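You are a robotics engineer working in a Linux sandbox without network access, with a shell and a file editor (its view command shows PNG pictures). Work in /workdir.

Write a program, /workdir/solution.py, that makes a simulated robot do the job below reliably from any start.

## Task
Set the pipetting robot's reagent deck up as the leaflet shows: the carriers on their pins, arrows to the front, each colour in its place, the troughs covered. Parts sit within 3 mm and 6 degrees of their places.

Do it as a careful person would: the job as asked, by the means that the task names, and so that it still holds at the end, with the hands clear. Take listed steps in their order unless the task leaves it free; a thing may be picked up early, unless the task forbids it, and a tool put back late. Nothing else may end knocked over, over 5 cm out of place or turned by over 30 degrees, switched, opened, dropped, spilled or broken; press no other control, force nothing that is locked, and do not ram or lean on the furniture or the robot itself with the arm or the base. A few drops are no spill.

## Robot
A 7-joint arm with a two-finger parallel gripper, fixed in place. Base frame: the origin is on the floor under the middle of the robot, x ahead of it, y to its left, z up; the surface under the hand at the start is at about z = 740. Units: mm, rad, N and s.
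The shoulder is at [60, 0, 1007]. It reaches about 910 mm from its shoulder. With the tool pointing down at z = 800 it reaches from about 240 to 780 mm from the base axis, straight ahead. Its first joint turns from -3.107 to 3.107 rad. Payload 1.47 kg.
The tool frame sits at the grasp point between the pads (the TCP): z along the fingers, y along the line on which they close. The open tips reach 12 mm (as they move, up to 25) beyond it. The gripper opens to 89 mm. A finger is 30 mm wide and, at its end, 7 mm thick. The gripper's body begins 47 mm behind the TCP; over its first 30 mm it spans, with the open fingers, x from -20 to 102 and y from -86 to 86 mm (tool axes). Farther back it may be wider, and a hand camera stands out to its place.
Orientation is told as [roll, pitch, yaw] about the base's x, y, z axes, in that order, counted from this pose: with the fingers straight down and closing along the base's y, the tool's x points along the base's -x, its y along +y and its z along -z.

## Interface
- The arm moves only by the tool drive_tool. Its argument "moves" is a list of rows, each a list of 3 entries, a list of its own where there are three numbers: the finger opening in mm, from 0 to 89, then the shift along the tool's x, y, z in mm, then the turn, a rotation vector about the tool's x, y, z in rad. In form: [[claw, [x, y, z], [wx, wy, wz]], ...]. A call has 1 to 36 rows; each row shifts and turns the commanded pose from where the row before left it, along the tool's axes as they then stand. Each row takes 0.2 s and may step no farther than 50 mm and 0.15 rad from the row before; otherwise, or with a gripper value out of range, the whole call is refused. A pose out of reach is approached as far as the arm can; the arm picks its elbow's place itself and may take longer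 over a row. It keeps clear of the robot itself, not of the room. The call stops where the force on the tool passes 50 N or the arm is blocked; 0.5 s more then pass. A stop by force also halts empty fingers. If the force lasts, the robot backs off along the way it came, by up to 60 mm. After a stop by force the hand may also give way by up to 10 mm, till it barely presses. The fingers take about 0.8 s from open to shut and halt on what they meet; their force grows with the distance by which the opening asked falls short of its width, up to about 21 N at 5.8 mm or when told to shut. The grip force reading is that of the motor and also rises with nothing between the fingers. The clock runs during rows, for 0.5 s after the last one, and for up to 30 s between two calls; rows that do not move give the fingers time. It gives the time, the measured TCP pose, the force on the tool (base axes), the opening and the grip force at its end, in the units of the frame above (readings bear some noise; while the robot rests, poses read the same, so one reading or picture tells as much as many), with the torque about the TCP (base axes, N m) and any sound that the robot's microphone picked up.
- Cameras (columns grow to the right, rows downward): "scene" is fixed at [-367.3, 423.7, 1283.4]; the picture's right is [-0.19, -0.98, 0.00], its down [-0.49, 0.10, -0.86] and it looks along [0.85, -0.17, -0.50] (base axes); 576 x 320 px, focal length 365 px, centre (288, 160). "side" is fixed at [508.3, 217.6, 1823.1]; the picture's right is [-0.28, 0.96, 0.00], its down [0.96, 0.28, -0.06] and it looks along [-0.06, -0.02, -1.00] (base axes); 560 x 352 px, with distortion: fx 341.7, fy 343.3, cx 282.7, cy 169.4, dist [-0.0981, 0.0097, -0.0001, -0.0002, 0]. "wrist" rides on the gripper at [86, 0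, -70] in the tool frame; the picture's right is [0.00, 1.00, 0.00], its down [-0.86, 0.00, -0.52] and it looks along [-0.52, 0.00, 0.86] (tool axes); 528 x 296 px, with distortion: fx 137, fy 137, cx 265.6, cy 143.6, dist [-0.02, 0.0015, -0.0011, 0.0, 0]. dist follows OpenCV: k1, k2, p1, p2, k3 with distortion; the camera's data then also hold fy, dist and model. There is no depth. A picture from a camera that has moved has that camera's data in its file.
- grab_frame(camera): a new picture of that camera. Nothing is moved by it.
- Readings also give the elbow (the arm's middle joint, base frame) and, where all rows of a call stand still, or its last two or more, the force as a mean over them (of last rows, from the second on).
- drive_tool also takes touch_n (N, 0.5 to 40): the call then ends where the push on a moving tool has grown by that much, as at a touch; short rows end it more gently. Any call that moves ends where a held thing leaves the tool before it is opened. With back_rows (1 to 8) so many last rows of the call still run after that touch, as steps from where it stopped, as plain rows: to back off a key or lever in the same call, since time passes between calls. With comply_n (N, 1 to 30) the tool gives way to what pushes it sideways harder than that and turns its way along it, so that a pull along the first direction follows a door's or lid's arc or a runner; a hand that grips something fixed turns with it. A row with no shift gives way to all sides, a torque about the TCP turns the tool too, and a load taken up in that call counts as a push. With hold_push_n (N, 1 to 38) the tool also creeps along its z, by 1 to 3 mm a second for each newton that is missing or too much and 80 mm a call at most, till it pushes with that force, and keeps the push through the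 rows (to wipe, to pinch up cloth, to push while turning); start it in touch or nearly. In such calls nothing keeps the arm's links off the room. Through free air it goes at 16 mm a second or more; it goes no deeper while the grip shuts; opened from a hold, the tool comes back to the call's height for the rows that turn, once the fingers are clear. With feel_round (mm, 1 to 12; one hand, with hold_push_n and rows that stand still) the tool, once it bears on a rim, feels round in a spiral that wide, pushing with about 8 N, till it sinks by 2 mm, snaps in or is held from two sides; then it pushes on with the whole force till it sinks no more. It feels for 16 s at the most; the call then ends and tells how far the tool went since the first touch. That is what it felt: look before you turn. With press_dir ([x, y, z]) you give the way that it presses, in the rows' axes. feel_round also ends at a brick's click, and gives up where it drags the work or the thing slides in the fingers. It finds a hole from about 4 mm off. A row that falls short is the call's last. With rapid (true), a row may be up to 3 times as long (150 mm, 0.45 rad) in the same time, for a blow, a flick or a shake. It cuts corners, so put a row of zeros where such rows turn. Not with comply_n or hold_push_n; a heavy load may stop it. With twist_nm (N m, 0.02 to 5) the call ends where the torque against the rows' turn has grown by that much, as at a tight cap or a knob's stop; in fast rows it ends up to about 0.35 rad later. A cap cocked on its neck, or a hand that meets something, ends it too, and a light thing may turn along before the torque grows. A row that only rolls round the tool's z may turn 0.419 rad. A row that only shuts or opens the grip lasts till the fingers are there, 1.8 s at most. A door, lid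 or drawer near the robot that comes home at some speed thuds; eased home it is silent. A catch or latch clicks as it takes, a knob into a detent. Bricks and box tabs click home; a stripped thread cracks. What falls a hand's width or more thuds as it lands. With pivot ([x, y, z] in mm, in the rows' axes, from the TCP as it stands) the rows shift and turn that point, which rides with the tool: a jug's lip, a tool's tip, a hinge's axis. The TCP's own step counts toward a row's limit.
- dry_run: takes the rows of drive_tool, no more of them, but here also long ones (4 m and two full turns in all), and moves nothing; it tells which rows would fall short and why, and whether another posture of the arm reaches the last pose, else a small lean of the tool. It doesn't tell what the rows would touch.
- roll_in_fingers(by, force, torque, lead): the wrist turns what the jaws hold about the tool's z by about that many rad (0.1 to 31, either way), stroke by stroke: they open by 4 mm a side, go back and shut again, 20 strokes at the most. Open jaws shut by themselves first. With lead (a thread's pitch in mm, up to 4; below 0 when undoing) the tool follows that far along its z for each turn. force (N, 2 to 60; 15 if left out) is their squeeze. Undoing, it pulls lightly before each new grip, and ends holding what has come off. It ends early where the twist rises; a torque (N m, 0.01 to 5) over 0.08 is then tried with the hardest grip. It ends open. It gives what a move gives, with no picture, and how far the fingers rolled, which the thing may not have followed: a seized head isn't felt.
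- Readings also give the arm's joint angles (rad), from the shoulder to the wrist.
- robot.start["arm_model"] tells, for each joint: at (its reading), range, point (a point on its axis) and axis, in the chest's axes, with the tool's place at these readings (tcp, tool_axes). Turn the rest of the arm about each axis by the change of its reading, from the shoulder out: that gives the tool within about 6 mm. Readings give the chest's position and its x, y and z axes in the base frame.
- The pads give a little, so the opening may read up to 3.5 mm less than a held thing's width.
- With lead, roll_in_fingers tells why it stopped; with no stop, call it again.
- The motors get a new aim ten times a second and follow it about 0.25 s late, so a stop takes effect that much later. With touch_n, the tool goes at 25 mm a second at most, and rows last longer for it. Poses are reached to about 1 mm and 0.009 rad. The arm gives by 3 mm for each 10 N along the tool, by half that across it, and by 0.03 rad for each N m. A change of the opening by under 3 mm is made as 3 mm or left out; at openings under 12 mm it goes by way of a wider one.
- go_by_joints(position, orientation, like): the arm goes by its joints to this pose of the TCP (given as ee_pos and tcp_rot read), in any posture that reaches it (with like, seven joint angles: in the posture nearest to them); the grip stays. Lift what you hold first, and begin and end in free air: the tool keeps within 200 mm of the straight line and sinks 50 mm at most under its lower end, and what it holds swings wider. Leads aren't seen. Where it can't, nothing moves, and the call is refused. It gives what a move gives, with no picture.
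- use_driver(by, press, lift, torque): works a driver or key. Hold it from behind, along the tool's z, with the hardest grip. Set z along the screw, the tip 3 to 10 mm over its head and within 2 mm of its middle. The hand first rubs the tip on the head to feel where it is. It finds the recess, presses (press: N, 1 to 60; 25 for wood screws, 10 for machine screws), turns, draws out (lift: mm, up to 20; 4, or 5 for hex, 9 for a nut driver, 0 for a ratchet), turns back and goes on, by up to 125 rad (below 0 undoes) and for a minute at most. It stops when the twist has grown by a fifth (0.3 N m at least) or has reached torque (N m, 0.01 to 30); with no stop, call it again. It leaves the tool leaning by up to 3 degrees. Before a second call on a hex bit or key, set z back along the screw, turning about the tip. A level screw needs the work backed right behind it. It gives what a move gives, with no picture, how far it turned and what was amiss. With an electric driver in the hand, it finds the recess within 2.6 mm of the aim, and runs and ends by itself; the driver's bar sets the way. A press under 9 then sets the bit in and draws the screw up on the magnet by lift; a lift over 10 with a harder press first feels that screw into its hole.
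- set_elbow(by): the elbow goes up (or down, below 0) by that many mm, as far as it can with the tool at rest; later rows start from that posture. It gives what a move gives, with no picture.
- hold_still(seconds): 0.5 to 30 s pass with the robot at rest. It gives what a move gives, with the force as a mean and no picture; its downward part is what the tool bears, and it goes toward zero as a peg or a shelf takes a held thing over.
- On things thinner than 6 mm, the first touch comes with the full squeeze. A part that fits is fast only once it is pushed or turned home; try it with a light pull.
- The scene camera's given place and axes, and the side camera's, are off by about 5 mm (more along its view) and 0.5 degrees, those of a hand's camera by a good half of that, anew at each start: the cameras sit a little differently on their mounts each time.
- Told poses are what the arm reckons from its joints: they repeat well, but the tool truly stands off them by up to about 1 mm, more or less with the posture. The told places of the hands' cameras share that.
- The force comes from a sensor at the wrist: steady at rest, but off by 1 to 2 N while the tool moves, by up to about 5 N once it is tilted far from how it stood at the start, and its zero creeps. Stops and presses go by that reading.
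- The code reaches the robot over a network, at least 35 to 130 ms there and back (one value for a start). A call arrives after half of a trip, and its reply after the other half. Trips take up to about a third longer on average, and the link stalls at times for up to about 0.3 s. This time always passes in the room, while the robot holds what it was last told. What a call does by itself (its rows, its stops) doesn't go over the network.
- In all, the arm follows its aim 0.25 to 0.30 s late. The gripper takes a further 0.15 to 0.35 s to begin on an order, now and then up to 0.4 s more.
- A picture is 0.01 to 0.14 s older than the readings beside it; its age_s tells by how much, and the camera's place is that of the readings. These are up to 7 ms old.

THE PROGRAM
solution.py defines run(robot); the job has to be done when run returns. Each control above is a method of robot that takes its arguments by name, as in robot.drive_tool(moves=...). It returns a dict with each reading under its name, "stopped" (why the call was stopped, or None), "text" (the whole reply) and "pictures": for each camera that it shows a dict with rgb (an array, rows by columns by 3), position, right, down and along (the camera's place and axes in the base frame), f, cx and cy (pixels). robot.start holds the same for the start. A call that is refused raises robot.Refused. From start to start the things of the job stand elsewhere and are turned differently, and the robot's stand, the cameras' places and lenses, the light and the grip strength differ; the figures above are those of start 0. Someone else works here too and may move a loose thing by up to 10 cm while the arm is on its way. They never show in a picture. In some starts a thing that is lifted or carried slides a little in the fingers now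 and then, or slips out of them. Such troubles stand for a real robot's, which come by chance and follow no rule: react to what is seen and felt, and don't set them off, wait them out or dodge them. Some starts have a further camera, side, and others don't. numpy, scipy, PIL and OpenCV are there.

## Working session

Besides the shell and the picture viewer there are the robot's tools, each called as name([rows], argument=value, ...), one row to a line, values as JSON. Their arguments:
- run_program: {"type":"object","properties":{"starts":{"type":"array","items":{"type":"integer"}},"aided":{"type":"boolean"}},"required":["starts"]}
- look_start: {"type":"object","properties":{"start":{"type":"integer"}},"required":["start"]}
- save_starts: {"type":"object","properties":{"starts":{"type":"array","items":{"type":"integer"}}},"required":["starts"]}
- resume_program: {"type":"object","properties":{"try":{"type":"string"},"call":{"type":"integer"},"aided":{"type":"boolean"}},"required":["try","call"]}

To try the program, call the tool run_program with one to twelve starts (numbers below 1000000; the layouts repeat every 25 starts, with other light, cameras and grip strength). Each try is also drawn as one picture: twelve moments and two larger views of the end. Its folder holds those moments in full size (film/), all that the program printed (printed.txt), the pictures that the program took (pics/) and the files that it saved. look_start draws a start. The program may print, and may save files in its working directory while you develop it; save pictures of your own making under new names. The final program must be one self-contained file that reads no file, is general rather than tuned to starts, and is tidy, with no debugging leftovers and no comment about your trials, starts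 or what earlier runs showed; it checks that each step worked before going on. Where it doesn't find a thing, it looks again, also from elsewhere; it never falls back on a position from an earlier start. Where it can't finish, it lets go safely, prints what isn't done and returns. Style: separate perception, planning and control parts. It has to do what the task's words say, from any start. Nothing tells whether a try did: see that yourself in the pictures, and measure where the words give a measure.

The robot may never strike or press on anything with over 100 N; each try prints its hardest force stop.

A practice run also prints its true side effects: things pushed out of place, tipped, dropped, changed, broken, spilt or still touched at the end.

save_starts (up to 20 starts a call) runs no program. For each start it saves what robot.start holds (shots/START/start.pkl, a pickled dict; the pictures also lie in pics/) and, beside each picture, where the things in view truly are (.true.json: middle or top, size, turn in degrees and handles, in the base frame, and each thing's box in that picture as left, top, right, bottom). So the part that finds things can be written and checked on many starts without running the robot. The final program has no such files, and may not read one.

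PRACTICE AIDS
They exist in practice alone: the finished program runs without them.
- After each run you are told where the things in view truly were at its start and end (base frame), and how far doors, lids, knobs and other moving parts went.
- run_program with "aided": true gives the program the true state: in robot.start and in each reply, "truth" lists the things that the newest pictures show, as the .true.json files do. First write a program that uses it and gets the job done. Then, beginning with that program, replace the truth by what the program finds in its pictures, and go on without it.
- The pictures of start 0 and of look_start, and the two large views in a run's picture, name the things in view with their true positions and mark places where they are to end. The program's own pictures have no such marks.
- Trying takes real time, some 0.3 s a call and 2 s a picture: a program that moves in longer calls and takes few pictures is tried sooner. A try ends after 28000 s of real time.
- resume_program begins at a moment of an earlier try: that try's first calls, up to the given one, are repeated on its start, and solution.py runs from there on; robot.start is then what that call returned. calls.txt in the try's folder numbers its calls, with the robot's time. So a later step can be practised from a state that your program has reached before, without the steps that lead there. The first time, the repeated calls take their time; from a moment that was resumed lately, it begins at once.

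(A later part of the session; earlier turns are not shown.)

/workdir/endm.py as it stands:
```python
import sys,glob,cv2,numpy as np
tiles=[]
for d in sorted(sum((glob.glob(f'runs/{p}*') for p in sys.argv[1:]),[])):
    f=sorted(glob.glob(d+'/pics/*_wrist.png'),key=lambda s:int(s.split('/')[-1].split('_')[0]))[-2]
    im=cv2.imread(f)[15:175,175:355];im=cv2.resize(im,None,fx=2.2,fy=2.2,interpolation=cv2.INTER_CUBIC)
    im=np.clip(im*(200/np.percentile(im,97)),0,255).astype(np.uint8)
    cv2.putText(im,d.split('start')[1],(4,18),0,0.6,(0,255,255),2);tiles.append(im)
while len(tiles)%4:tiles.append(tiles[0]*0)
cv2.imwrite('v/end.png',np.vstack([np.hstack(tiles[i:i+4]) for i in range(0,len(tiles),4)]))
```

run_program(starts=[20011,20016,20017,20018,20019,20020,20021,20022])

```text
start 20011: the program ran to its end; ended at 834 s after 357 calls; force stops 0; side effects: none; picture: runs/037_start20011/film.png
truly, at the start (base frame, mm): deck plate middle [456.0, 286.0, 761.0], turned -45.0 degrees; trough carrier middle [198.0, 544.0, 758.0], turned -45.0 degrees; vial carrier middle [253.0, 489.0, 758.0], turned -45.0 degrees; tip carrier middle [353.0, 424.0, 758.0], turned -42.0 degrees; reagent trough middle [629.0, 212.0, 768.0], turned -45.0 degrees; trough lid middle [556.0, 103.0, 759.0], turned 147.0 degrees; reagent trough middle [672.0, 170.0, 768.0], turned -45.0 degrees; trough lid middle [621.0, 76.0, 759.0], turned -42.0 degrees; dye vial middle [388.0, 173.0, 777.0], turned 175.0 degrees; dye vial middle [689.0, -8.0, 777.0], turned 4.0 degrees; dye vial middle [874.0, 173.0, 769.0], turned -40.0 degrees; dye vial middle [754.0, 93.0, 777.0], turned -110.0 degrees; pipette tip rack middle [624.0, -74.0, 771.0], turned -15.0 degrees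; used tip cup middle [538.0, -36.0, 770.0], turned 123.0 degrees; deck kit board middle [445.0, 276.0, 752.0], turned -45.0 degrees; deck leaflet middle [622.0, 462.0, 873.0], turned -43.0 degrees
truly, at the end (base frame, mm): deck plate middle [456.0, 286.0, 761.0], turned -45.0 degrees; trough carrier middle [398.0, 345.0, 773.0], turned -45.0 degrees; vial carrier middle [456.0, 286.0, 773.0], turned -45.0 degrees; tip carrier middle [514.0, 228.0, 773.0], turned -45.0 degrees; reagent trough middle [374.0, 320.0, 788.0], turned -45.0 degrees; trough lid middle [424.0, 370.0, 812.0], turned 135.0 degrees; reagent trough middle [424.0, 370.0, 788.0], turned -45.0 degrees; trough lid middle [374.0, 321.0, 812.0], turned -45.0 degrees; dye vial middle [419.0, 249.0, 797.0], turned -175.0 degrees; dye vial middle [444.0, 274.0, 797.0], turned 57.0 degrees; dye vial middle [469.0, 299.0, 797.0], turned -153.0 degrees; dye vial middle [495.0, 325.0, 797.0], turned -129.0 degrees; pipette tip rack middle [491.0, 204.0, 791.0], turned -45.0 degrees; used tip cup middle [543.0, 256.0, 795.0], turned -169.0 degrees; deck kit board middle [446.0, 276.0, 752.0], turned -45.0 degrees; deck leaflet middle [622.0, 462.0, 873.0], turned -43.0 degrees
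The deck is set up.

start 20016: the program ran to its end; ended at 913 s after 392 calls; force stops 0; side effects: none; picture: runs/037_start20016/film.png
truly, at the start (base frame, mm): deck plate middle [491.0, 251.0, 761.0], turned -45.0 degrees; trough carrier middle [233.0, 509.0, 758.0], turned -45.0 degrees; vial carrier middle [289.0, 454.0, 758.0], turned -45.0 degrees; tip carrier middle [351.0, 391.0, 758.0], turned -45.0 degrees; reagent trough middle [665.0, 177.0, 768.0], turned -45.0 degrees; trough lid middle [658.0, 46.0, 759.0], turned -176.0 degrees; reagent trough middle [707.0, 134.0, 768.0], turned -45.0 degrees; trough lid middle [724.0, -110.0, 757.0], turned -88.0 degrees; dye vial middle [433.0, 63.0, 769.0], turned -134.0 degrees; dye vial middle [885.0, 115.0, 769.0], turned -79.0 degrees; dye vial middle [626.0, -93.0, 777.0], turned -2.0 degrees; dye vial middle [675.0, -30.0, 777.0], turned -30.0 degrees; pipette tip rack middle [764.0, -53.0, 771.0], turned 48.0 degrees; used tip cup middle [855.0, 7.0, 771.0], turned -117.0 degrees; deck kit board middle [481.0, 240.0, 752.0], turned -45.0 degrees
truly, at the end (base frame, mm): deck plate middle [491.0, 251.0, 761.0], turned -45.0 degrees; trough carrier middle [434.0, 309.0, 773.0], turned -45.0 degrees; vial carrier middle [492.0, 251.0, 773.0], turned -45.0 degrees; tip carrier middle [550.0, 193.0, 773.0], turned -45.0 degrees; reagent trough middle [409.0, 284.0, 788.0], turned -45.0 degrees; trough lid middle [409.0, 284.0, 812.0], turned 135.0 degrees; reagent trough middle [458.0, 334.0, 788.0], turned -45.0 degrees; trough lid middle [458.0, 334.0, 812.0], turned 135.0 degrees; dye vial middle [454.0, 213.0, 797.0], turned -115.0 degrees; dye vial middle [479.0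, 238.0, 797.0], turned 171.0 degrees; dye vial middle [505.0, 264.0, 797.0], turned 48.0 degrees; dye vial middle [530.0, 288.0, 797.0], turned 18.0 degrees; pipette tip rack middle [526.0, 169.0, 791.0], turned 135.0 degrees; used tip cup middle [578.0, 221.0, 795.0], turned -44.0 degrees; deck kit board middle [481.0, 240.0, 752.0], turned -45.0 degrees; deck leaflet middle [686.0, 460.0, 873.0], turned -36.0 degrees
tip carrier: it slipped out of the fingers
vial carrier: it slipped out of the fingers
The deck is set up.

start 20017: the program ran to its end; ended at 1062 s after 411 calls; force stops 0; side effects: none; picture: runs/037_start20017/film.png
truly, at the start (base frame, mm): deck plate middle [421.0, 392.0, 761.0], turned -45.0 degrees; trough carrier middle [111.0, 710.0, 750.0], turned -52.0 degrees; vial carrier middle [243.0, 632.0, 758.0], turned 125.0 degrees; tip carrier middle [281.0, 532.0, 758.0], turned -45.0 degrees; reagent trough middle [594.0, 318.0, 768.0], turned -45.0 degrees; trough lid middle [724.0, 198.0, 759.0], turned -10.0 degrees; reagent trough middle [669.0, 245.0, 768.0], turned -19.0 degrees; trough lid middle [665.0, 115.0, 759.0], turned -177.0 degrees; dye vial middle [234.0, 331.0, 769.0], turned -155.0 degrees; dye vial middle [470.0, 222.0, 777.0], turned 176.0 degrees; dye vial middle [569.0, 206.0, 777.0], turned -99.0 degrees; dye vial middle [363.0, 226.0, 769.0], turned 136.0 degrees; pipette tip rack middle [811.0, 364.0, 763.0], turned 24.0 degrees; used tip cup middle [492.0, 80.0, 771.0], turned -119.0 degrees; deck kit board middle [410.0, 382.0, 752.0], turned -45.0 degrees; deck leaflet middle [616.0, 596.0, 873.0], turned -31.0 degrees
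truly, at the end (base frame, mm): deck plate middle [421.0, 392.0, 761.0], turned -45.0 degrees; trough carrier middle [363.0, 451.0, 773.0], turned -45.0 degrees; vial carrier middle [421.0, 393.0, 773.0], turned -45.0 degrees; tip carrier middle [479.0, 334.0, 773.0], turned -45.0 degrees; reagent trough middle [339.0, 427.0, 788.0], turned -45.0 degrees; trough lid middle [338.0, 427.0, 812.0], turned -45.0 degrees; reagent trough middle [388.0, 475.0, 788.0], turned -45.0 degrees; trough lid middle [387.0, 476.0, 812.0], turned 135.0 degrees; dye vial middle [382.0, 355.0, 797.0], turned -170.0 degrees; dye vial middle [408.0, 380.0, 797.0], turned -107.0 degrees; dye vial middle [434.0, 406.0, 797.0], turned -70.0 degrees; dye vial middle [459.0, 431.0, 797.0], turned 150.0 degrees; pipette tip rack middle [456.0, 310.0, 791.0], turned -45.0 degrees; used tip cup middle [507.0, 362.0, 795.0], turned -50.0 degrees; deck kit board middle [410.0, 382.0, 752.0], turned -45.0 degrees; deck leaflet middle [616.0, 596.0, 873.0], turned -31.0 degrees
trough carrier: the fingers met something
tip rack: it slipped out of the fingers
The deck is set up.

start 20018: the program ran to its end; ended at 880 s after 371 calls; force stops 0; side effects: none; picture: runs/037_start20018/film.png
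truly, at the start (base frame, mm): deck plate middle [425.0, -170.0, 761.0], turned -90.0 degrees; trough carrier middle [425.0, 195.0, 758.0], turned -90.0 degrees; vial carrier middle [425.0, 117.0, 758.0], turned -90.0 degrees; tip carrier middle [425.0, 28.0, 758.0], turned -90.0 degrees; reagent trough middle [495.0, -345.0, 768.0], turned -90.0 degrees; trough lid middle [487.0, -587.0, 758.0], turned -159.0 degrees; reagent trough middle [495.0, -405.0, 768.0], turned -90.0 degrees; trough lid middle [380.0, -593.0, 757.0], turned 178.0 degrees; dye vial middle [256.0, -312.0, 769.0], turned -168.0 degrees; dye vial middle [416.0, -330.0, 777.0], turned -81.0 degrees; dye vial middle [278.0, -498.0, 777.0], turned 35.0 degrees; dye vial middle [489.0, -516.0, 777.0], turned -119.0 degrees; pipette tip rack middle [612.0, -539.0, 763.0], turned 93.0 degrees; used tip cup middle [284.0, -572.0, 775.0], turned 108.0 degrees; deck kit board middle [410.0, -170.0, 752.0], turned -90.0 degrees
truly, at the end (base frame, mm): deck plate middle [425.0, -170.0, 761.0], turned -90.0 degrees; trough carrier middle [425.0, -88.0, 773.0], turned -90.0 degrees; vial carrier middle [425.0, -170.0, 773.0], turned -90.0 degrees; tip carrier middle [425.0, -252.0, 773.0], turned -90.0 degrees; reagent trough middle [390.0, -89.0, 788.0], turned -90.0 degrees; trough lid middle [460.0, -89.0, 812.0], turned -90.0 degrees; reagent trough middle [460.0, -89.0, 788.0], turned 90.0 degrees; trough lid middle [390.0, -89.0, 812.0], turned 90.0 degrees; dye vial middle [372.0, -171.0, 797.0], turned -137.0 degrees; dye vial middle [408.0, -170.0, 797.0], turned -16.0 degrees; dye vial middle [443.0, -171.0, 797.0], turned 97.0 degrees; dye vial middle [480.0, -170.0, 797.0], turned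 -62.0 degrees; pipette tip rack middle [390.0, -252.0, 791.0], turned 90.0 degrees; used tip cup middle [465.0, -252.0, 795.0], turned 151.0 degrees; deck kit board middle [410.0, -170.0, 752.0], turned -90.0 degrees; deck leaflet middle [679.0, -201.0, 873.0], turned -96.0 degrees
The deck is set up.

start 20019: the program ran to its end; ended at 823 s after 361 calls; force stops 0; side effects: none; picture: runs/037_start20019/film.png
truly, at the start (base frame, mm): deck plate middle [421.0, 322.0, 761.0], turned -45.0 degrees; trough carrier middle [163.0, 580.0, 758.0], turned -45.0 degrees; vial carrier middle [218.0, 525.0, 758.0], turned -45.0 degrees; tip carrier middle [281.0, 462.0, 758.0], turned -45.0 degrees; reagent trough middle [602.0, 256.0, 768.0], turned -150.0 degrees; trough lid middle [520.0, 142.0, 759.0], turned -16.0 degrees; reagent trough middle [636.0, 205.0, 768.0], turned -45.0 degrees; trough lid middle [782.0, 214.0, 751.0], turned -177.0 degrees; dye vial middle [687.0, 171.0, 777.0], turned -171.0 degrees; dye vial middle [612.0, 157.0, 777.0], turned -43.0 degrees; dye vial middle [632.0, 127.0, 777.0], turned -109.0 degrees; dye vial middle [648.0, -25.0, 777.0], turned -124.0 degrees; pipette tip rack middle [746.0, 104.0, 771.0], turned 178.0 degrees; used tip cup middle [520.0, -22.0, 770.0], turned 170.0 degrees; deck kit board middle [410.0, 311.0, 752.0], turned -45.0 degrees; deck leaflet middle [627.0, 499.0, 873.0], turned -54.0 degrees
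truly, at the end (base frame, mm): deck plate middle [421.0, 322.0, 761.0], turned -45.0 degrees; trough carrier middle [363.0, 380.0, 773.0], turned -45.0 degrees; vial carrier middle [421.0, 322.0, 773.0], turned -45.0 degrees; tip carrier middle [479.0, 263.0, 773.0], turned -45.0 degrees; reagent trough middle [339.0, 356.0, 788.0], turned -45.0 degrees; trough lid middle [388.0, 405.0, 812.0], turned -45.0 degrees; reagent trough middle [388.0, 405.0, 788.0], turned -45.0 degrees; trough lid middle [338.0, 356.0, 812.0], turned -45.0 degrees; dye vial middle [383.0, 284.0, 797.0], turned -120.0 degrees; dye vial middle [409.0, 310.0, 797.0], turned 36.0 degrees; dye vial middle [434.0, 335.0, 797.0], turned -72.0 degrees; dye vial middle [460.0, 360.0, 797.0], turned -73.0 degrees; pipette tip rack middle [455.0, 239.0, 791.0], turned 135.0 degrees; used tip cup middle [507.0, 292.0, 795.0], turned -140.0 degrees; deck kit board middle [410.0, 311.0, 752.0], turned -45.0 degrees; deck leaflet middle [627.0, 499.0, 873.0], turned -54.0 degrees
The deck is set up.

start 20020: the program ran to its end; ended at 880 s after 382 calls; force stops 0; side effects: none; picture: runs/037_start20020/film.png
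truly, at the start (base frame, mm): deck plate middle [491.0, 180.0, 761.0], turned -45.0 degrees; trough carrier middle [233.0, 438.0, 758.0], turned -45.0 degrees; vial carrier middle [289.0, 383.0, 758.0], turned -45.0 degrees; tip carrier middle [351.0, 320.0, 758.0], turned -45.0 degrees; reagent trough middle [665.0, 106.0, 768.0], turned -45.0 degrees; trough lid middle [486.0, -37.0, 758.0], turned -95.0 degrees; reagent trough middle [707.0, 64.0, 768.0], turned -45.0 degrees; trough lid middle [644.0, -42.0, 759.0], turned 12.0 degrees; dye vial middle [419.0, 4.0, 769.0], turned 77.0 degrees; dye vial middle [740.0, -100.0, 777.0], turned 174.0 degrees; dye vial middle [660.0, -170.0, 777.0], turned -91.0 degrees; dye vial middle [717.0, -188.0, 769.0], turned -36.0 degrees; pipette tip rack middle [817.0, 8.0, 771.0], turned -50.0 degrees; used tip cup middle [587.0, 28.0, 775.0], turned -4.0 degrees; deck kit board middle [481.0, 170.0, 752.0], turned -45.0 degrees; teal lab t-shirt middle [449.0, 644.0, 784.0], its own corners (two of the hem, then the upper outer ends) [[376.0, 705.0, 743.0], [469.0, 650.0, 742.0], [300.0, 610.0, 752.0], [442.0, 735.0, 741.0]], the middle of its top edge [504.0, 543.0, 745.0], 12% lying open
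truly, at the end (base frame, mm): deck plate middle [492.0, 180.0, 761.0], turned -45.0 degrees; trough carrier middle [433.0, 238.0, 773.0], turned -45.0 degrees; vial carrier middle [492.0, 180.0, 773.0], turned -45.0 degrees; tip carrier middle [549.0, 122.0, 773.0], turned -45.0 degrees; reagent trough middle [409.0, 213.0, 788.0], turned -45.0 degrees; trough lid middle [458.0, 263.0, 812.0], turned -45.0 degrees; reagent trough middle [458.0, 263.0, 788.0], turned -45.0 degrees; trough lid middle [409.0, 213.0, 812.0], turned 135.0 degrees; dye vial middle [454.0, 142.0, 797.0], turned 94.0 degrees; dye vial middle [480.0, 168.0, 797.0], turned -130.0 degrees; dye vial middle [505.0, 193.0, 797.0], turned -27.0 degrees; dye vial middle [530.0, 218.0, 797.0], turned -16.0 degrees; pipette tip rack middle [526.0, 97.0, 791.0], turned -45.0 degrees; used tip cup middle [578.0, 150.0, 795.0], turned 5.0 degrees; deck kit board middle [481.0, 170.0, 752.0], turned -45.0 degrees; deck leaflet middle [690.0, 350.0, 873.0], turned -47.0 degrees
The deck is set up.

start 20021: the program ran to its end; ended at 1025 s after 398 calls; force stops 0; side effects: none; picture: runs/037_start20021/film.png
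truly, at the start (base frame, mm): deck plate middle [425.0, -120.0, 761.0], turned -90.0 degrees; trough carrier middle [463.0, 272.0, 758.0], turned 116.0 degrees; vial carrier middle [425.0, 167.0, 758.0], turned -90.0 degrees; tip carrier middle [425.0, 78.0, 758.0], turned -90.0 degrees; reagent trough middle [495.0, -295.0, 768.0], turned -90.0 degrees; trough lid middle [370.0, -385.0, 759.0], turned 75.0 degrees; reagent trough middle [495.0, -355.0, 768.0], turned -90.0 degrees; trough lid middle [563.0, -421.0, 755.0], turned 160.0 degrees; dye vial middle [409.0, -337.0, 777.0], turned -115.0 degrees; dye vial middle [266.0, -478.0, 769.0], turned 29.0 degrees; dye vial middle [404.0, -559.0, 749.0], turned 180.0 degrees; dye vial middle [252.0, -239.0, 769.0], turned -162.0 degrees; pipette tip rack middle [516.0, -503.0, 771.0], turned -84.0 degrees; used tip cup middle [398.0, -481.0, 775.0], turned -165.0 degrees; deck kit board middle [410.0, -120.0, 752.0], turned -90.0 degrees; deck leaflet middle [697.0, -129.0, 873.0], turned -93.0 degrees
truly, at the end (base frame, mm): deck plate middle [425.0, -120.0, 761.0], turned -90.0 degrees; trough carrier middle [425.0, -38.0, 773.0], turned -90.0 degrees; vial carrier middle [425.0, -120.0, 773.0], turned -90.0 degrees; tip carrier middle [425.0, -202.0, 773.0], turned -90.0 degrees; reagent trough middle [391.0, -38.0, 788.0], turned -90.0 degrees; trough lid middle [461.0, -37.0, 812.0], turned 90.0 degrees; reagent trough middle [461.0, -37.0, 788.0], turned -90.0 degrees; trough lid middle [391.0, -38.0, 812.0], turned -90.0 degrees; dye vial middle [372.0, -120.0, 797.0], turned -83.0 degrees; dye vial middle [408.0, -121.0, 797.0], turned 87.0 degrees; dye vial middle [443.0, -121.0, 797.0], turned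 37.0 degrees; dye vial middle [480.0, -120.0, 797.0], turned -124.0 degrees; pipette tip rack middle [390.0, -201.0, 791.0], turned -90.0 degrees; used tip cup middle [465.0, -202.0, 795.0], turned -142.0 degrees; deck kit board middle [410.0, -120.0, 752.0], turned -90.0 degrees; deck leaflet middle [697.0, -129.0, 873.0], turned -93.0 degrees
The deck is set up.

start 20022: the program ran to its end; ended at 878 s after 372 calls; force stops 0; side effects: none; picture: runs/037_start20022/film.png
truly, at the start (base frame, mm): deck plate middle [425.0, -70.0, 761.0], turned -90.0 degrees; trough carrier middle [425.0, 295.0, 758.0], turned -90.0 degrees; vial carrier middle [425.0, 217.0, 758.0], turned -90.0 degrees; tip carrier middle [425.0, 128.0, 758.0], turned -90.0 degrees; reagent trough middle [495.0, -245.0, 768.0], turned -90.0 degrees; trough lid middle [452.0, -466.0, 759.0], turned -179.0 degrees; reagent trough middle [503.0, -382.0, 768.0], turned -84.0 degrees; trough lid middle [379.0, -330.0, 759.0], turned -31.0 degrees; dye vial middle [323.0, -435.0, 777.0], turned 74.0 degrees; dye vial middle [251.0, -186.0, 769.0], turned -43.0 degrees; dye vial middle [283.0, -342.0, 777.0], turned -10.0 degrees; dye vial middle [252.0, -145.0, 769.0], turned 119.0 degrees; pipette tip rack middle [640.0, -368.0, 763.0], turned -148.0 degrees; used tip cup middle [531.0, -470.0, 775.0], turned 109.0 degrees; deck kit board middle [410.0, -70.0, 752.0], turned -90.0 degrees; draining peg middle [311.0, -610.0, 793.0], turned -90.0 degrees
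truly, at the end (base frame, mm): deck plate middle [425.0, -70.0, 761.0], turned -90.0 degrees; trough carrier middle [425.0, 12.0, 773.0], turned -90.0 degrees; vial carrier middle [425.0, -70.0, 773.0], turned -90.0 degrees; tip carrier middle [425.0, -152.0, 773.0], turned -90.0 degrees; reagent trough middle [391.0, 12.0, 788.0], turned 90.0 degrees; trough lid middle [391.0, 12.0, 812.0], turned 90.0 degrees; reagent trough middle [461.0, 12.0, 788.0], turned -91.0 degrees; trough lid middle [461.0, 12.0, 812.0], turned 90.0 degrees; dye vial middle [372.0, -70.0, 797.0], turned 91.0 degrees; dye vial middle [407.0, -70.0, 797.0], turned 20.0 degrees; dye vial middle [444.0, -70.0, 797.0], turned 47.0 degrees; dye vial middle [479.0, -71.0, 797.0], turned 135.0 degrees; pipette tip rack middle [391.0, -152.0, 791.0], turned -90.0 degrees; used tip cup middle [464.0, -152.0, 795.0], turned 140.0 degrees; deck kit board middle [410.0, -70.0, 752.0], turned -90.0 degrees; deck leaflet middle [686.0, -85.0, 873.0], turned -93.0 degrees
vial carrier: it is not between the fingers
The deck is set up.
```

```bash
cd /workdir && python3 endm.py 037
```

```text
(no output)
```

View /workdir/v/end.png

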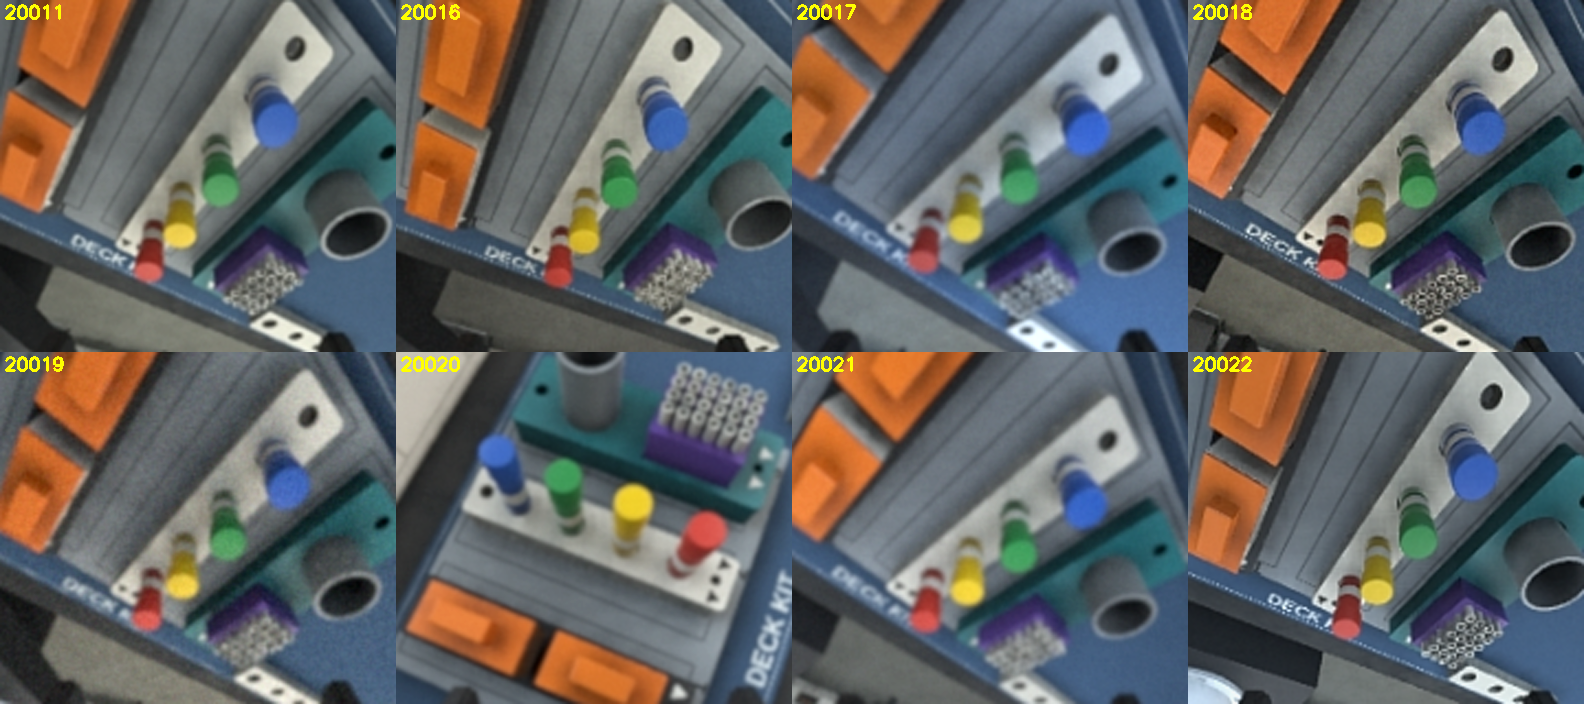

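run_program(starts=[20023,20024,30001,30002,30003,30004,30006,30008])

```text
start 20023: the program ran to its end; ended at 866 s after 356 calls; force stops 0; side effects: none; picture: runs/038_start20023/film.png
truly, at the start (base frame, mm): deck plate middle [425.0, 230.0, 761.0], turned -90.0 degrees; trough carrier middle [471.0, 636.0, 758.0], turned 92.0 degrees; vial carrier middle [425.0, 517.0, 758.0], turned -90.0 degrees; tip carrier middle [425.0, 428.0, 758.0], turned -90.0 degrees; reagent trough middle [490.0, 77.0, 768.0], turned 94.0 degrees; trough lid middle [377.0, -178.0, 759.0], turned -119.0 degrees; reagent trough middle [495.0, -5.0, 768.0], turned -90.0 degrees; trough lid middle [402.0, -5.0, 759.0], turned -90.0 degrees; dye vial middle [250.0, -52.0, 769.0], turned -34.0 degrees; dye vial middle [245.0, 336.0, 769.0], turned 93.0 degrees; dye vial middle [281.0, -173.0, 777.0], turned -110.0 degrees; dye vial middle [250.0, 132.0, 769.0], turned 34.0 degrees; pipette tip rack middle [686.0, -56.0, 763.0], turned 37.0 degrees; used tip cup middle [257.0, 69.0, 771.0], turned -35.0 degrees; deck kit board middle [410.0, 230.0, 752.0], turned -90.0 degrees; deck leaflet middle [691.0, 218.0, 873.0], turned -81.0 degrees
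truly, at the end (base frame, mm): deck plate middle [425.0, 230.0, 761.0], turned -90.0 degrees; trough carrier middle [425.0, 312.0, 773.0], turned -90.0 degrees; vial carrier middle [425.0, 230.0, 773.0], turned -90.0 degrees; tip carrier middle [425.0, 149.0, 773.0], turned -90.0 degrees; reagent trough middle [391.0, 313.0, 788.0], turned 90.0 degrees; trough lid middle [391.0, 313.0, 812.0], turned -90.0 degrees; reagent trough middle [460.0, 312.0, 788.0], turned -90.0 degrees; trough lid middle [460.0, 312.0, 812.0], turned -90.0 degrees; dye vial middle [372.0, 230.0, 797.0], turned -4.0 degrees; dye vial middle [408.0, 230.0, 797.0], turned 30.0 degrees; dye vial middle [444.0, 230.0, 797.0], turned -95.0 degrees; dye vial middle [480.0, 231.0, 797.0], turned 33.0 degrees; pipette tip rack middle [392.0, 149.0, 791.0], turned -90.0 degrees; used tip cup middle [466.0, 149.0, 795.0], turned -18.0 degrees; deck kit board middle [410.0, 230.0, 752.0], turned -90.0 degrees; deck leaflet middle [691.0, 218.0, 873.0], turned -81.0 degrees
The deck is set up.

start 20024: the program ran to its end; ended at 1020 s after 425 calls; force stops 0; side effects: none; picture: runs/038_start20024/film.png
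truly, at the start (base frame, mm): deck plate middle [456.0, 216.0, 761.0], turned -45.0 degrees; trough carrier middle [177.0, 477.0, 758.0], turned -18.0 degrees; vial carrier middle [253.0, 419.0, 758.0], turned -45.0 degrees; tip carrier middle [316.0, 356.0, 758.0], turned -45.0 degrees; reagent trough middle [629.0, 141.0, 768.0], turned -45.0 degrees; trough lid middle [564.0, 76.0, 759.0], turned -45.0 degrees; reagent trough middle [659.0, 99.0, 768.0], turned -24.0 degrees; trough lid middle [439.0, 26.0, 759.0], turned -172.0 degrees; dye vial middle [585.0, -21.0, 777.0], turned -30.0 degrees; dye vial middle [699.0, 71.0, 777.0], turned -23.0 degrees; dye vial middle [804.0, 33.0, 777.0], turned -10.0 degrees; dye vial middle [729.0, 20.0, 777.0], turned 8.0 degrees; pipette tip rack middle [801.0, -31.0, 770.0], turned -132.0 degrees; used tip cup middle [626.0, -122.0, 775.0], turned -45.0 degrees; deck kit board middle [445.0, 205.0, 752.0], turned -45.0 degrees
truly, at the end (base frame, mm): deck plate middle [456.0, 216.0, 761.0], turned -45.0 degrees; trough carrier middle [399.0, 274.0, 773.0], turned -45.0 degrees; vial carrier middle [457.0, 216.0, 773.0], turned -45.0 degrees; tip carrier middle [514.0, 158.0, 773.0], turned -45.0 degrees; reagent trough middle [374.0, 249.0, 788.0], turned -45.0 degrees; trough lid middle [424.0, 300.0, 812.0], turned -44.0 degrees; reagent trough middle [424.0, 299.0, 788.0], turned -45.0 degrees; trough lid middle [374.0, 249.0, 812.0], turned 135.0 degrees; dye vial middle [419.0, 178.0, 797.0], turned 0.0 degrees; dye vial middle [444.0, 204.0, 797.0], turned 62.0 degrees; dye vial middle [470.0, 229.0, 797.0], turned 0.0 degrees; dye vial middle [495.0, 254.0, 797.0], turned 54.0 degrees; pipette tip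 rack middle [491.0, 134.0, 791.0], turned 135.0 degrees; used tip cup middle [543.0, 186.0, 795.0], turned 1.0 degrees; deck kit board middle [446.0, 205.0, 752.0], turned -45.0 degrees; deck leaflet middle [649.0, 396.0, 873.0], turned -44.0 degrees
lid of the brown trough: the grip missed
lid of the brown trough: the grip missed
lid of the brown trough: the grip missed
The deck is set up.

start 30001: the program ran to its end; ended at 1173 s after 445 calls; force stops 0; side effects: none; picture: runs/038_start30001/film.png
truly, at the start (base frame, mm): deck plate middle [475.0, 380.0, 761.0], turned -90.0 degrees; trough carrier middle [458.0, 761.0, 758.0], turned 87.0 degrees; vial carrier middle [475.0, 667.0, 758.0], turned -90.0 degrees; tip carrier middle [475.0, 578.0, 758.0], turned -90.0 degrees; reagent trough middle [531.0, 192.0, 768.0], turned 167.0 degrees; trough lid middle [642.0, 0.0, 751.0], turned -168.0 degrees; reagent trough middle [544.0, 88.0, 768.0], turned -12.0 degrees; trough lid middle [417.0, 138.0, 759.0], turned -146.0 degrees; dye vial middle [336.0, 206.0, 777.0], turned -37.0 degrees; dye vial middle [297.0, 273.0, 769.0], turned -6.0 degrees; dye vial middle [455.0, -59.0, 749.0], turned 177.0 degrees; dye vial middle [314.0, 21.0, 769.0], turned 164.0 degrees; pipette tip rack middle [697.0, 98.0, 763.0], turned -17.0 degrees; used tip cup middle [304.0, 105.0, 767.0], turned -128.0 degrees; draining peg middle [409.0, -160.0, 793.0], turned -90.0 degrees; draining peg middle [361.0, -160.0, 793.0], turned -90.0 degrees
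truly, at the end (base frame, mm): deck plate middle [475.0, 380.0, 761.0], turned -90.0 degrees; trough carrier middle [475.0, 463.0, 773.0], turned -90.0 degrees; vial carrier middle [475.0, 380.0, 773.0], turned -90.0 degrees; tip carrier middle [475.0, 299.0, 773.0], turned -90.0 degrees; reagent trough middle [440.0, 463.0, 788.0], turned 90.0 degrees; trough lid middle [440.0, 463.0, 812.0], turned 90.0 degrees; reagent trough middle [510.0, 463.0, 788.0], turned -90.0 degrees; trough lid middle [509.0, 463.0, 812.0], turned -89.0 degrees; dye vial middle [421.0, 381.0, 797.0], turned -24.0 degrees; dye vial middle [457.0, 381.0, 797.0], turned -57.0 degrees; dye vial middle [493.0, 381.0, 797.0], turned -18.0 degrees; dye vial middle [530.0, 380.0, 797.0], turned 144.0 degrees; pipette tip rack middle [442.0, 299.0, 791.0], turned 90.0 degrees; used tip cup middle [515.0, 299.0, 795.0], turned -129.0 degrees; deck kit board middle [460.0, 380.0, 752.0], turned -90.0 degrees; deck leaflet middle [754.0, 398.0, 873.0], turned -85.0 degrees
vial carrier: things have moved
lid of the white trough: things have moved
The deck is set up.

start 30002: the program ran to its end; ended at 820 s after 372 calls; force stops 0; side effects: none; picture: runs/038_start30002/film.png
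truly, at the start (base frame, mm): deck plate middle [421.0, 322.0, 761.0], turned -45.0 degrees; trough carrier middle [180.0, 631.0, 758.0], turned -56.0 degrees; vial carrier middle [226.0, 523.0, 758.0], turned -31.0 degrees; tip carrier middle [281.0, 462.0, 758.0], turned -45.0 degrees; reagent trough middle [598.0, 268.0, 768.0], turned -69.0 degrees; trough lid middle [528.0, 182.0, 759.0], turned -45.0 degrees; reagent trough middle [636.0, 205.0, 768.0], turned -45.0 degrees; trough lid middle [590.0, 146.0, 759.0], turned -112.0 degrees; dye vial middle [540.0, 101.0, 777.0], turned 95.0 degrees; dye vial middle [370.0, 146.0, 769.0], turned 76.0 degrees; dye vial middle [705.0, 40.0, 777.0], turned 53.0 degrees; dye vial middle [532.0, 6.0, 777.0], turned 138.0 degrees; pipette tip rack middle [758.0, 183.0, 768.0], turned 1.0 degrees; used tip cup middle [692.0, 134.0, 775.0], turned -58.0 degrees; deck kit board middle [410.0, 311.0, 752.0], turned -45.0 degrees
truly, at the end (base frame, mm): deck plate middle [421.0, 322.0, 761.0], turned -45.0 degrees; trough carrier middle [363.0, 380.0, 773.0], turned -45.0 degrees; vial carrier middle [421.0, 322.0, 773.0], turned -45.0 degrees; tip carrier middle [479.0, 264.0, 773.0], turned -45.0 degrees; reagent trough middle [338.0, 355.0, 788.0], turned -45.0 degrees; trough lid middle [339.0, 355.0, 812.0], turned -45.0 degrees; reagent trough middle [388.0, 405.0, 788.0], turned -45.0 degrees; trough lid middle [388.0, 405.0, 812.0], turned -45.0 degrees; dye vial middle [383.0, 284.0, 797.0], turned 122.0 degrees; dye vial middle [409.0, 309.0, 797.0], turned 92.0 degrees; dye vial middle [434.0, 335.0, 797.0], turned 92.0 degrees; dye vial middle [460.0, 361.0, 797.0], turned -175.0 degrees; pipette tip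 rack middle [455.0, 241.0, 791.0], turned -45.0 degrees; used tip cup middle [508.0, 293.0, 795.0], turned -40.0 degrees; deck kit board middle [410.0, 311.0, 752.0], turned -45.0 degrees; deck leaflet middle [648.0, 499.0, 873.0], turned -47.0 degrees
white trough: the fingers met something
lid of the brown trough: it slipped out of the fingers
The deck is set up.

start 30003: the program ran to its end; ended at 795 s after 347 calls; force stops 0; side effects: none; picture: runs/038_start30003/film.png
truly, at the start (base frame, mm): deck plate middle [409.0, 384.0, 761.0], turned -46.0 degrees; trough carrier middle [157.0, 647.0, 758.0], turned -46.0 degrees; vial carrier middle [211.0, 591.0, 758.0], turned -46.0 degrees; tip carrier middle [272.0, 527.0, 758.0], turned -46.0 degrees; reagent trough middle [581.0, 306.0, 768.0], turned -46.0 degrees; trough lid middle [709.0, 104.0, 759.0], turned -18.0 degrees; reagent trough middle [623.0, 263.0, 768.0], turned -46.0 degrees; trough lid middle [753.0, 168.0, 759.0], turned 29.0 degrees; dye vial middle [340.0, 254.0, 777.0], turned 88.0 degrees; dye vial middle [747.0, 298.0, 769.0], turned 143.0 degrees; dye vial middle [537.0, 202.0, 777.0], turned -72.0 degrees; dye vial middle [392.0, 220.0, 777.0], turned -88.0 degrees; pipette tip rack middle [643.0, 54.0, 771.0], turned 129.0 degrees; used tip cup middle [603.0, 187.0, 775.0], turned -40.0 degrees; deck kit board middle [399.0, 373.0, 752.0], turned -46.0 degrees; deck leaflet middle [593.0, 575.0, 873.0], turned -44.0 degrees
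truly, at the end (base frame, mm): deck plate middle [409.0, 384.0, 761.0], turned -46.0 degrees; trough carrier middle [353.0, 443.0, 773.0], turned -46.0 degrees; vial carrier middle [410.0, 384.0, 773.0], turned -46.0 degrees; tip carrier middle [466.0, 325.0, 773.0], turned -46.0 degrees; reagent trough middle [328.0, 420.0, 788.0], turned -46.0 degrees; trough lid middle [379.0, 467.0, 812.0], turned -46.0 degrees; reagent trough middle [379.0, 467.0, 788.0], turned -46.0 degrees; trough lid middle [328.0, 420.0, 812.0], turned 134.0 degrees; dye vial middle [371.0, 346.0, 797.0], turned 140.0 degrees; dye vial middle [397.0, 372.0, 797.0], turned 163.0 degrees; dye vial middle [423.0, 397.0, 797.0], turned -37.0 degrees; dye vial middle [449.0, 422.0, 797.0], turned -73.0 degrees; pipette tip rack middle [442.0, 302.0, 791.0], turned 134.0 degrees; used tip cup middle [495.0, 353.0, 795.0], turned -14.0 degrees; deck kit board middle [399.0, 373.0, 752.0], turned -46.0 degrees; deck leaflet middle [593.0, 575.0, 873.0], turned -44.0 degrees
The deck is set up.

start 30004: the program ran to its end; ended at 1041 s after 423 calls; force stops 0; side effects: none; picture: runs/038_start30004/film.png
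truly, at the start (base frame, mm): deck plate middle [456.0, 286.0, 761.0], turned -45.0 degrees; trough carrier middle [189.0, 558.0, 758.0], turned 122.0 degrees; vial carrier middle [253.0, 489.0, 758.0], turned -45.0 degrees; tip carrier middle [316.0, 426.0, 758.0], turned -45.0 degrees; reagent trough middle [634.0, 233.0, 768.0], turned 142.0 degrees; trough lid middle [655.0, 71.0, 759.0], turned -42.0 degrees; reagent trough middle [672.0, 170.0, 768.0], turned -45.0 degrees; trough lid middle [529.0, -18.0, 757.0], turned 142.0 degrees; dye vial middle [814.0, 268.0, 769.0], turned -113.0 degrees; dye vial middle [640.0, 118.0, 777.0], turned 7.0 degrees; dye vial middle [397.0, 100.0, 769.0], turned 70.0 degrees; dye vial middle [742.0, 220.0, 769.0], turned -158.0 degrees; pipette tip rack middle [735.0, 106.0, 771.0], turned -45.0 degrees; used tip cup middle [638.0, -85.0, 775.0], turned 65.0 degrees; draining peg middle [757.0, -176.0, 793.0], turned -45.0 degrees; draining peg middle [791.0, -142.0, 793.0], turned -45.0 degrees
truly, at the end (base frame, mm): deck plate middle [456.0, 286.0, 761.0], turned -45.0 degrees; trough carrier middle [398.0, 344.0, 773.0], turned -45.0 degrees; vial carrier middle [457.0, 286.0, 773.0], turned -45.0 degrees; tip carrier middle [514.0, 228.0, 773.0], turned -45.0 degrees; reagent trough middle [374.0, 319.0, 788.0], turned 135.0 degrees; trough lid middle [374.0, 319.0, 812.0], turned -45.0 degrees; reagent trough middle [423.0, 368.0, 788.0], turned -45.0 degrees; trough lid middle [424.0, 368.0, 812.0], turned 135.0 degrees; dye vial middle [419.0, 248.0, 797.0], turned 56.0 degrees; dye vial middle [444.0, 274.0, 797.0], turned 43.0 degrees; dye vial middle [470.0, 299.0, 797.0], turned 104.0 degrees; dye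 vial middle [495.0, 325.0, 797.0], turned -6.0 degrees; pipette tip rack middle [491.0, 204.0, 791.0], turned -45.0 degrees; used tip cup middle [543.0, 257.0, 795.0], turned 103.0 degrees; deck kit board middle [446.0, 276.0, 752.0], turned -45.0 degrees; deck leaflet middle [639.0, 467.0, 873.0], turned -47.0 degrees
lid of the white trough: it slipped out of the fingers
The deck is set up.

start 30006: the program ran to its end; ended at 882 s after 361 calls; force stops 0; side effects: none; picture: runs/038_start30006/film.png
truly, at the start (base frame, mm): deck plate middle [425.0, 330.0, 761.0], turned -90.0 degrees; trough carrier middle [425.0, 695.0, 758.0], turned -90.0 degrees; vial carrier middle [425.0, 617.0, 758.0], turned -90.0 degrees; tip carrier middle [459.0, 542.0, 758.0], turned 98.0 degrees; reagent trough middle [495.0, 155.0, 768.0], turned -90.0 degrees; trough lid middle [469.0, -78.0, 759.0], turned -130.0 degrees; reagent trough middle [500.0, 43.0, 768.0], turned 3.0 degrees; trough lid middle [263.0, 156.0, 752.0], turned 180.0 degrees; dye vial middle [296.0, -26.0, 777.0], turned -56.0 degrees; dye vial middle [553.0, 116.0, 769.0], turned -109.0 degrees; dye vial middle [344.0, -47.0, 777.0], turned 152.0 degrees; dye vial middle [251.0, -63.0, 769.0], turned -61.0 degrees; pipette tip rack middle [703.0, 45.0, 763.0], turned -83.0 degrees; used tip cup middle [359.0, 137.0, 775.0], turned -24.0 degrees; deck kit board middle [410.0, 330.0, 752.0], turned -90.0 degrees
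truly, at the end (base frame, mm): deck plate middle [425.0, 330.0, 761.0], turned -90.0 degrees; trough carrier middle [425.0, 412.0, 773.0], turned -90.0 degrees; vial carrier middle [425.0, 331.0, 773.0], turned -90.0 degrees; tip carrier middle [425.0, 249.0, 773.0], turned -90.0 degrees; reagent trough middle [391.0, 412.0, 788.0], turned -90.0 degrees; trough lid middle [391.0, 412.0, 812.0], turned 90.0 degrees; reagent trough middle [461.0, 413.0, 788.0], turned -90.0 degrees; trough lid middle [460.0, 413.0, 812.0], turned 90.0 degrees; dye vial middle [372.0, 330.0, 797.0], turned -22.0 degrees; dye vial middle [408.0, 331.0, 797.0], turned -76.0 degrees; dye vial middle [444.0, 331.0, 797.0], turned 160.0 degrees; dye vial middle [480.0, 331.0, 797.0], turned -22.0 degrees; pipette tip rack middle [392.0, 249.0, 791.0], turned 90.0 degrees; used tip cup middle [466.0, 248.0, 795.0], turned -6.0 degrees; deck kit board middle [410.0, 330.0, 752.0], turned -90.0 degrees; deck leaflet middle [694.0, 321.0, 873.0], turned -85.0 degrees
tip rack: it slipped out of the fingers
The deck is set up.

start 30008: the program ran to its end; ended at 918 s after 400 calls; force stops 0; side effects: none; picture: runs/038_start30008/film.png
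truly, at the start (base frame, mm): deck plate middle [385.0, 357.0, 761.0], turned -45.0 degrees; trough carrier middle [127.0, 615.0, 758.0], turned -45.0 degrees; vial carrier middle [182.0, 560.0, 758.0], turned -45.0 degrees; tip carrier middle [264.0, 523.0, 758.0], turned 128.0 degrees; reagent trough middle [559.0, 283.0, 768.0], turned -45.0 degrees; trough lid middle [752.0, 218.0, 751.0], turned 32.0 degrees; reagent trough middle [601.0, 240.0, 768.0], turned -45.0 degrees; trough lid middle [664.0, 213.0, 759.0], turned -174.0 degrees; dye vial middle [341.0, 174.0, 769.0], turned -158.0 degrees; dye vial middle [559.0, 100.0, 777.0], turned 125.0 degrees; dye vial middle [687.0, 286.0, 769.0], turned -169.0 degrees; dye vial middle [622.0, -2.0, 769.0], turned 87.0 degrees; pipette tip rack middle [682.0, 122.0, 771.0], turned 43.0 degrees; used tip cup middle [766.0, 312.0, 767.0], turned 12.0 degrees; deck kit board middle [375.0, 346.0, 752.0], turned -45.0 degrees
truly, at the end (base frame, mm): deck plate middle [385.0, 357.0, 761.0], turned -45.0 degrees; trough carrier middle [328.0, 415.0, 773.0], turned -45.0 degrees; vial carrier middle [386.0, 357.0, 773.0], turned -45.0 degrees; tip carrier middle [443.0, 299.0, 773.0], turned -45.0 degrees; reagent trough middle [304.0, 390.0, 788.0], turned -45.0 degrees; trough lid middle [304.0, 391.0, 812.0], turned -45.0 degrees; reagent trough middle [353.0, 440.0, 788.0], turned -45.0 degrees; trough lid middle [353.0, 440.0, 812.0], turned 135.0 degrees; dye vial middle [348.0, 319.0, 797.0], turned -138.0 degrees; dye vial middle [374.0, 345.0, 797.0], turned 156.0 degrees; dye vial middle [399.0, 370.0, 797.0], turned -147.0 degrees; dye vial middle [425.0, 395.0, 797.0], turned 106.0 degrees; pipette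 tip rack middle [419.0, 275.0, 791.0], turned 135.0 degrees; used tip cup middle [471.0, 327.0, 795.0], turned 27.0 degrees; deck kit board middle [375.0, 346.0, 752.0], turned -45.0 degrees; deck leaflet middle [569.0, 572.0, 873.0], turned -48.0 degrees
vial carrier: it is not between the fingers
vial carrier: it slipped out of the fingers
lid of the white trough: it is not between the fingers
The deck is set up.
```

```bash
cd /workdir && cmp solution.py solution_final_c.py && echo same && wc -l solution.py && python3 endm.py 038 && ls runs | grep 038 && cat runs/038_start20024/printed.txt && ls runs/038_start20024/pics | head -100
```

```text
same
1912 solution.py
038_start20023
038_start20024
038_start30001
038_start30002
038_start30003
038_start30004
038_start30006
038_start30008
lid of the brown trough: the grip missed
lid of the brown trough: the grip missed
lid of the brown trough: the grip missed
The deck is set up.
000_scene.json
000_scene.png
000_side.json
000_side.png
000_wrist.json
000_wrist.png
003_wrist.json
003_wrist.png
007_wrist.json
007_wrist.png
010_wrist.json
010_wrist.png
012_wrist.json
012_wrist.png
015_wrist.json
015_wrist.png
018_wrist.json
018_wrist.png
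020_wrist.json
020_wrist.png
023_wrist.json
023_wrist.png
025_wrist.json
025_wrist.png
028_wrist.json
028_wrist.png
031_wrist.json
031_wrist.png
033_wrist.json
033_wrist.png
036_wrist.json
036_wrist.png
040_wrist.json
040_wrist.png
042_wrist.json
042_wrist.png
045_wrist.json
045_wrist.png
049_wrist.json
049_wrist.png
052_wrist.json
052_wrist.png
057_wrist.json
057_wrist.png
059_wrist.json
059_wrist.png
064_wrist.json
064_wrist.png
073_wrist.json
073_wrist.png
075_wrist.json
075_wrist.png
078_wrist.json
078_wrist.png
080_wrist.json
080_wrist.png
085_wrist.json
085_wrist.png
087_wrist.json
087_wrist.png
092_wrist.json
092_wrist.png
100_wrist.json
100_wrist.png
103_wrist.json
103_wrist.png
105_wrist.json
105_wrist.png
108_wrist.json
108_wrist.png
112_wrist.json
112_wrist.png
115_wrist.json
115_wrist.png
119_wrist.json
119_wrist.png
128_wrist.json
128_wrist.png
131_wrist.json
131_wrist.png
133_wrist.json
133_wrist.png
135_wrist.json
135_wrist.png
140_wrist.json
140_wrist.png
142_wrist.json
142_wrist.png
146_wrist.json
146_wrist.png
154_wrist.json
154_wrist.png
157_wrist.json
157_wrist.png
159_wrist.json
159_wrist.png
162_wrist.json
162_wrist.png
167_wrist.json
167_wrist.png
```

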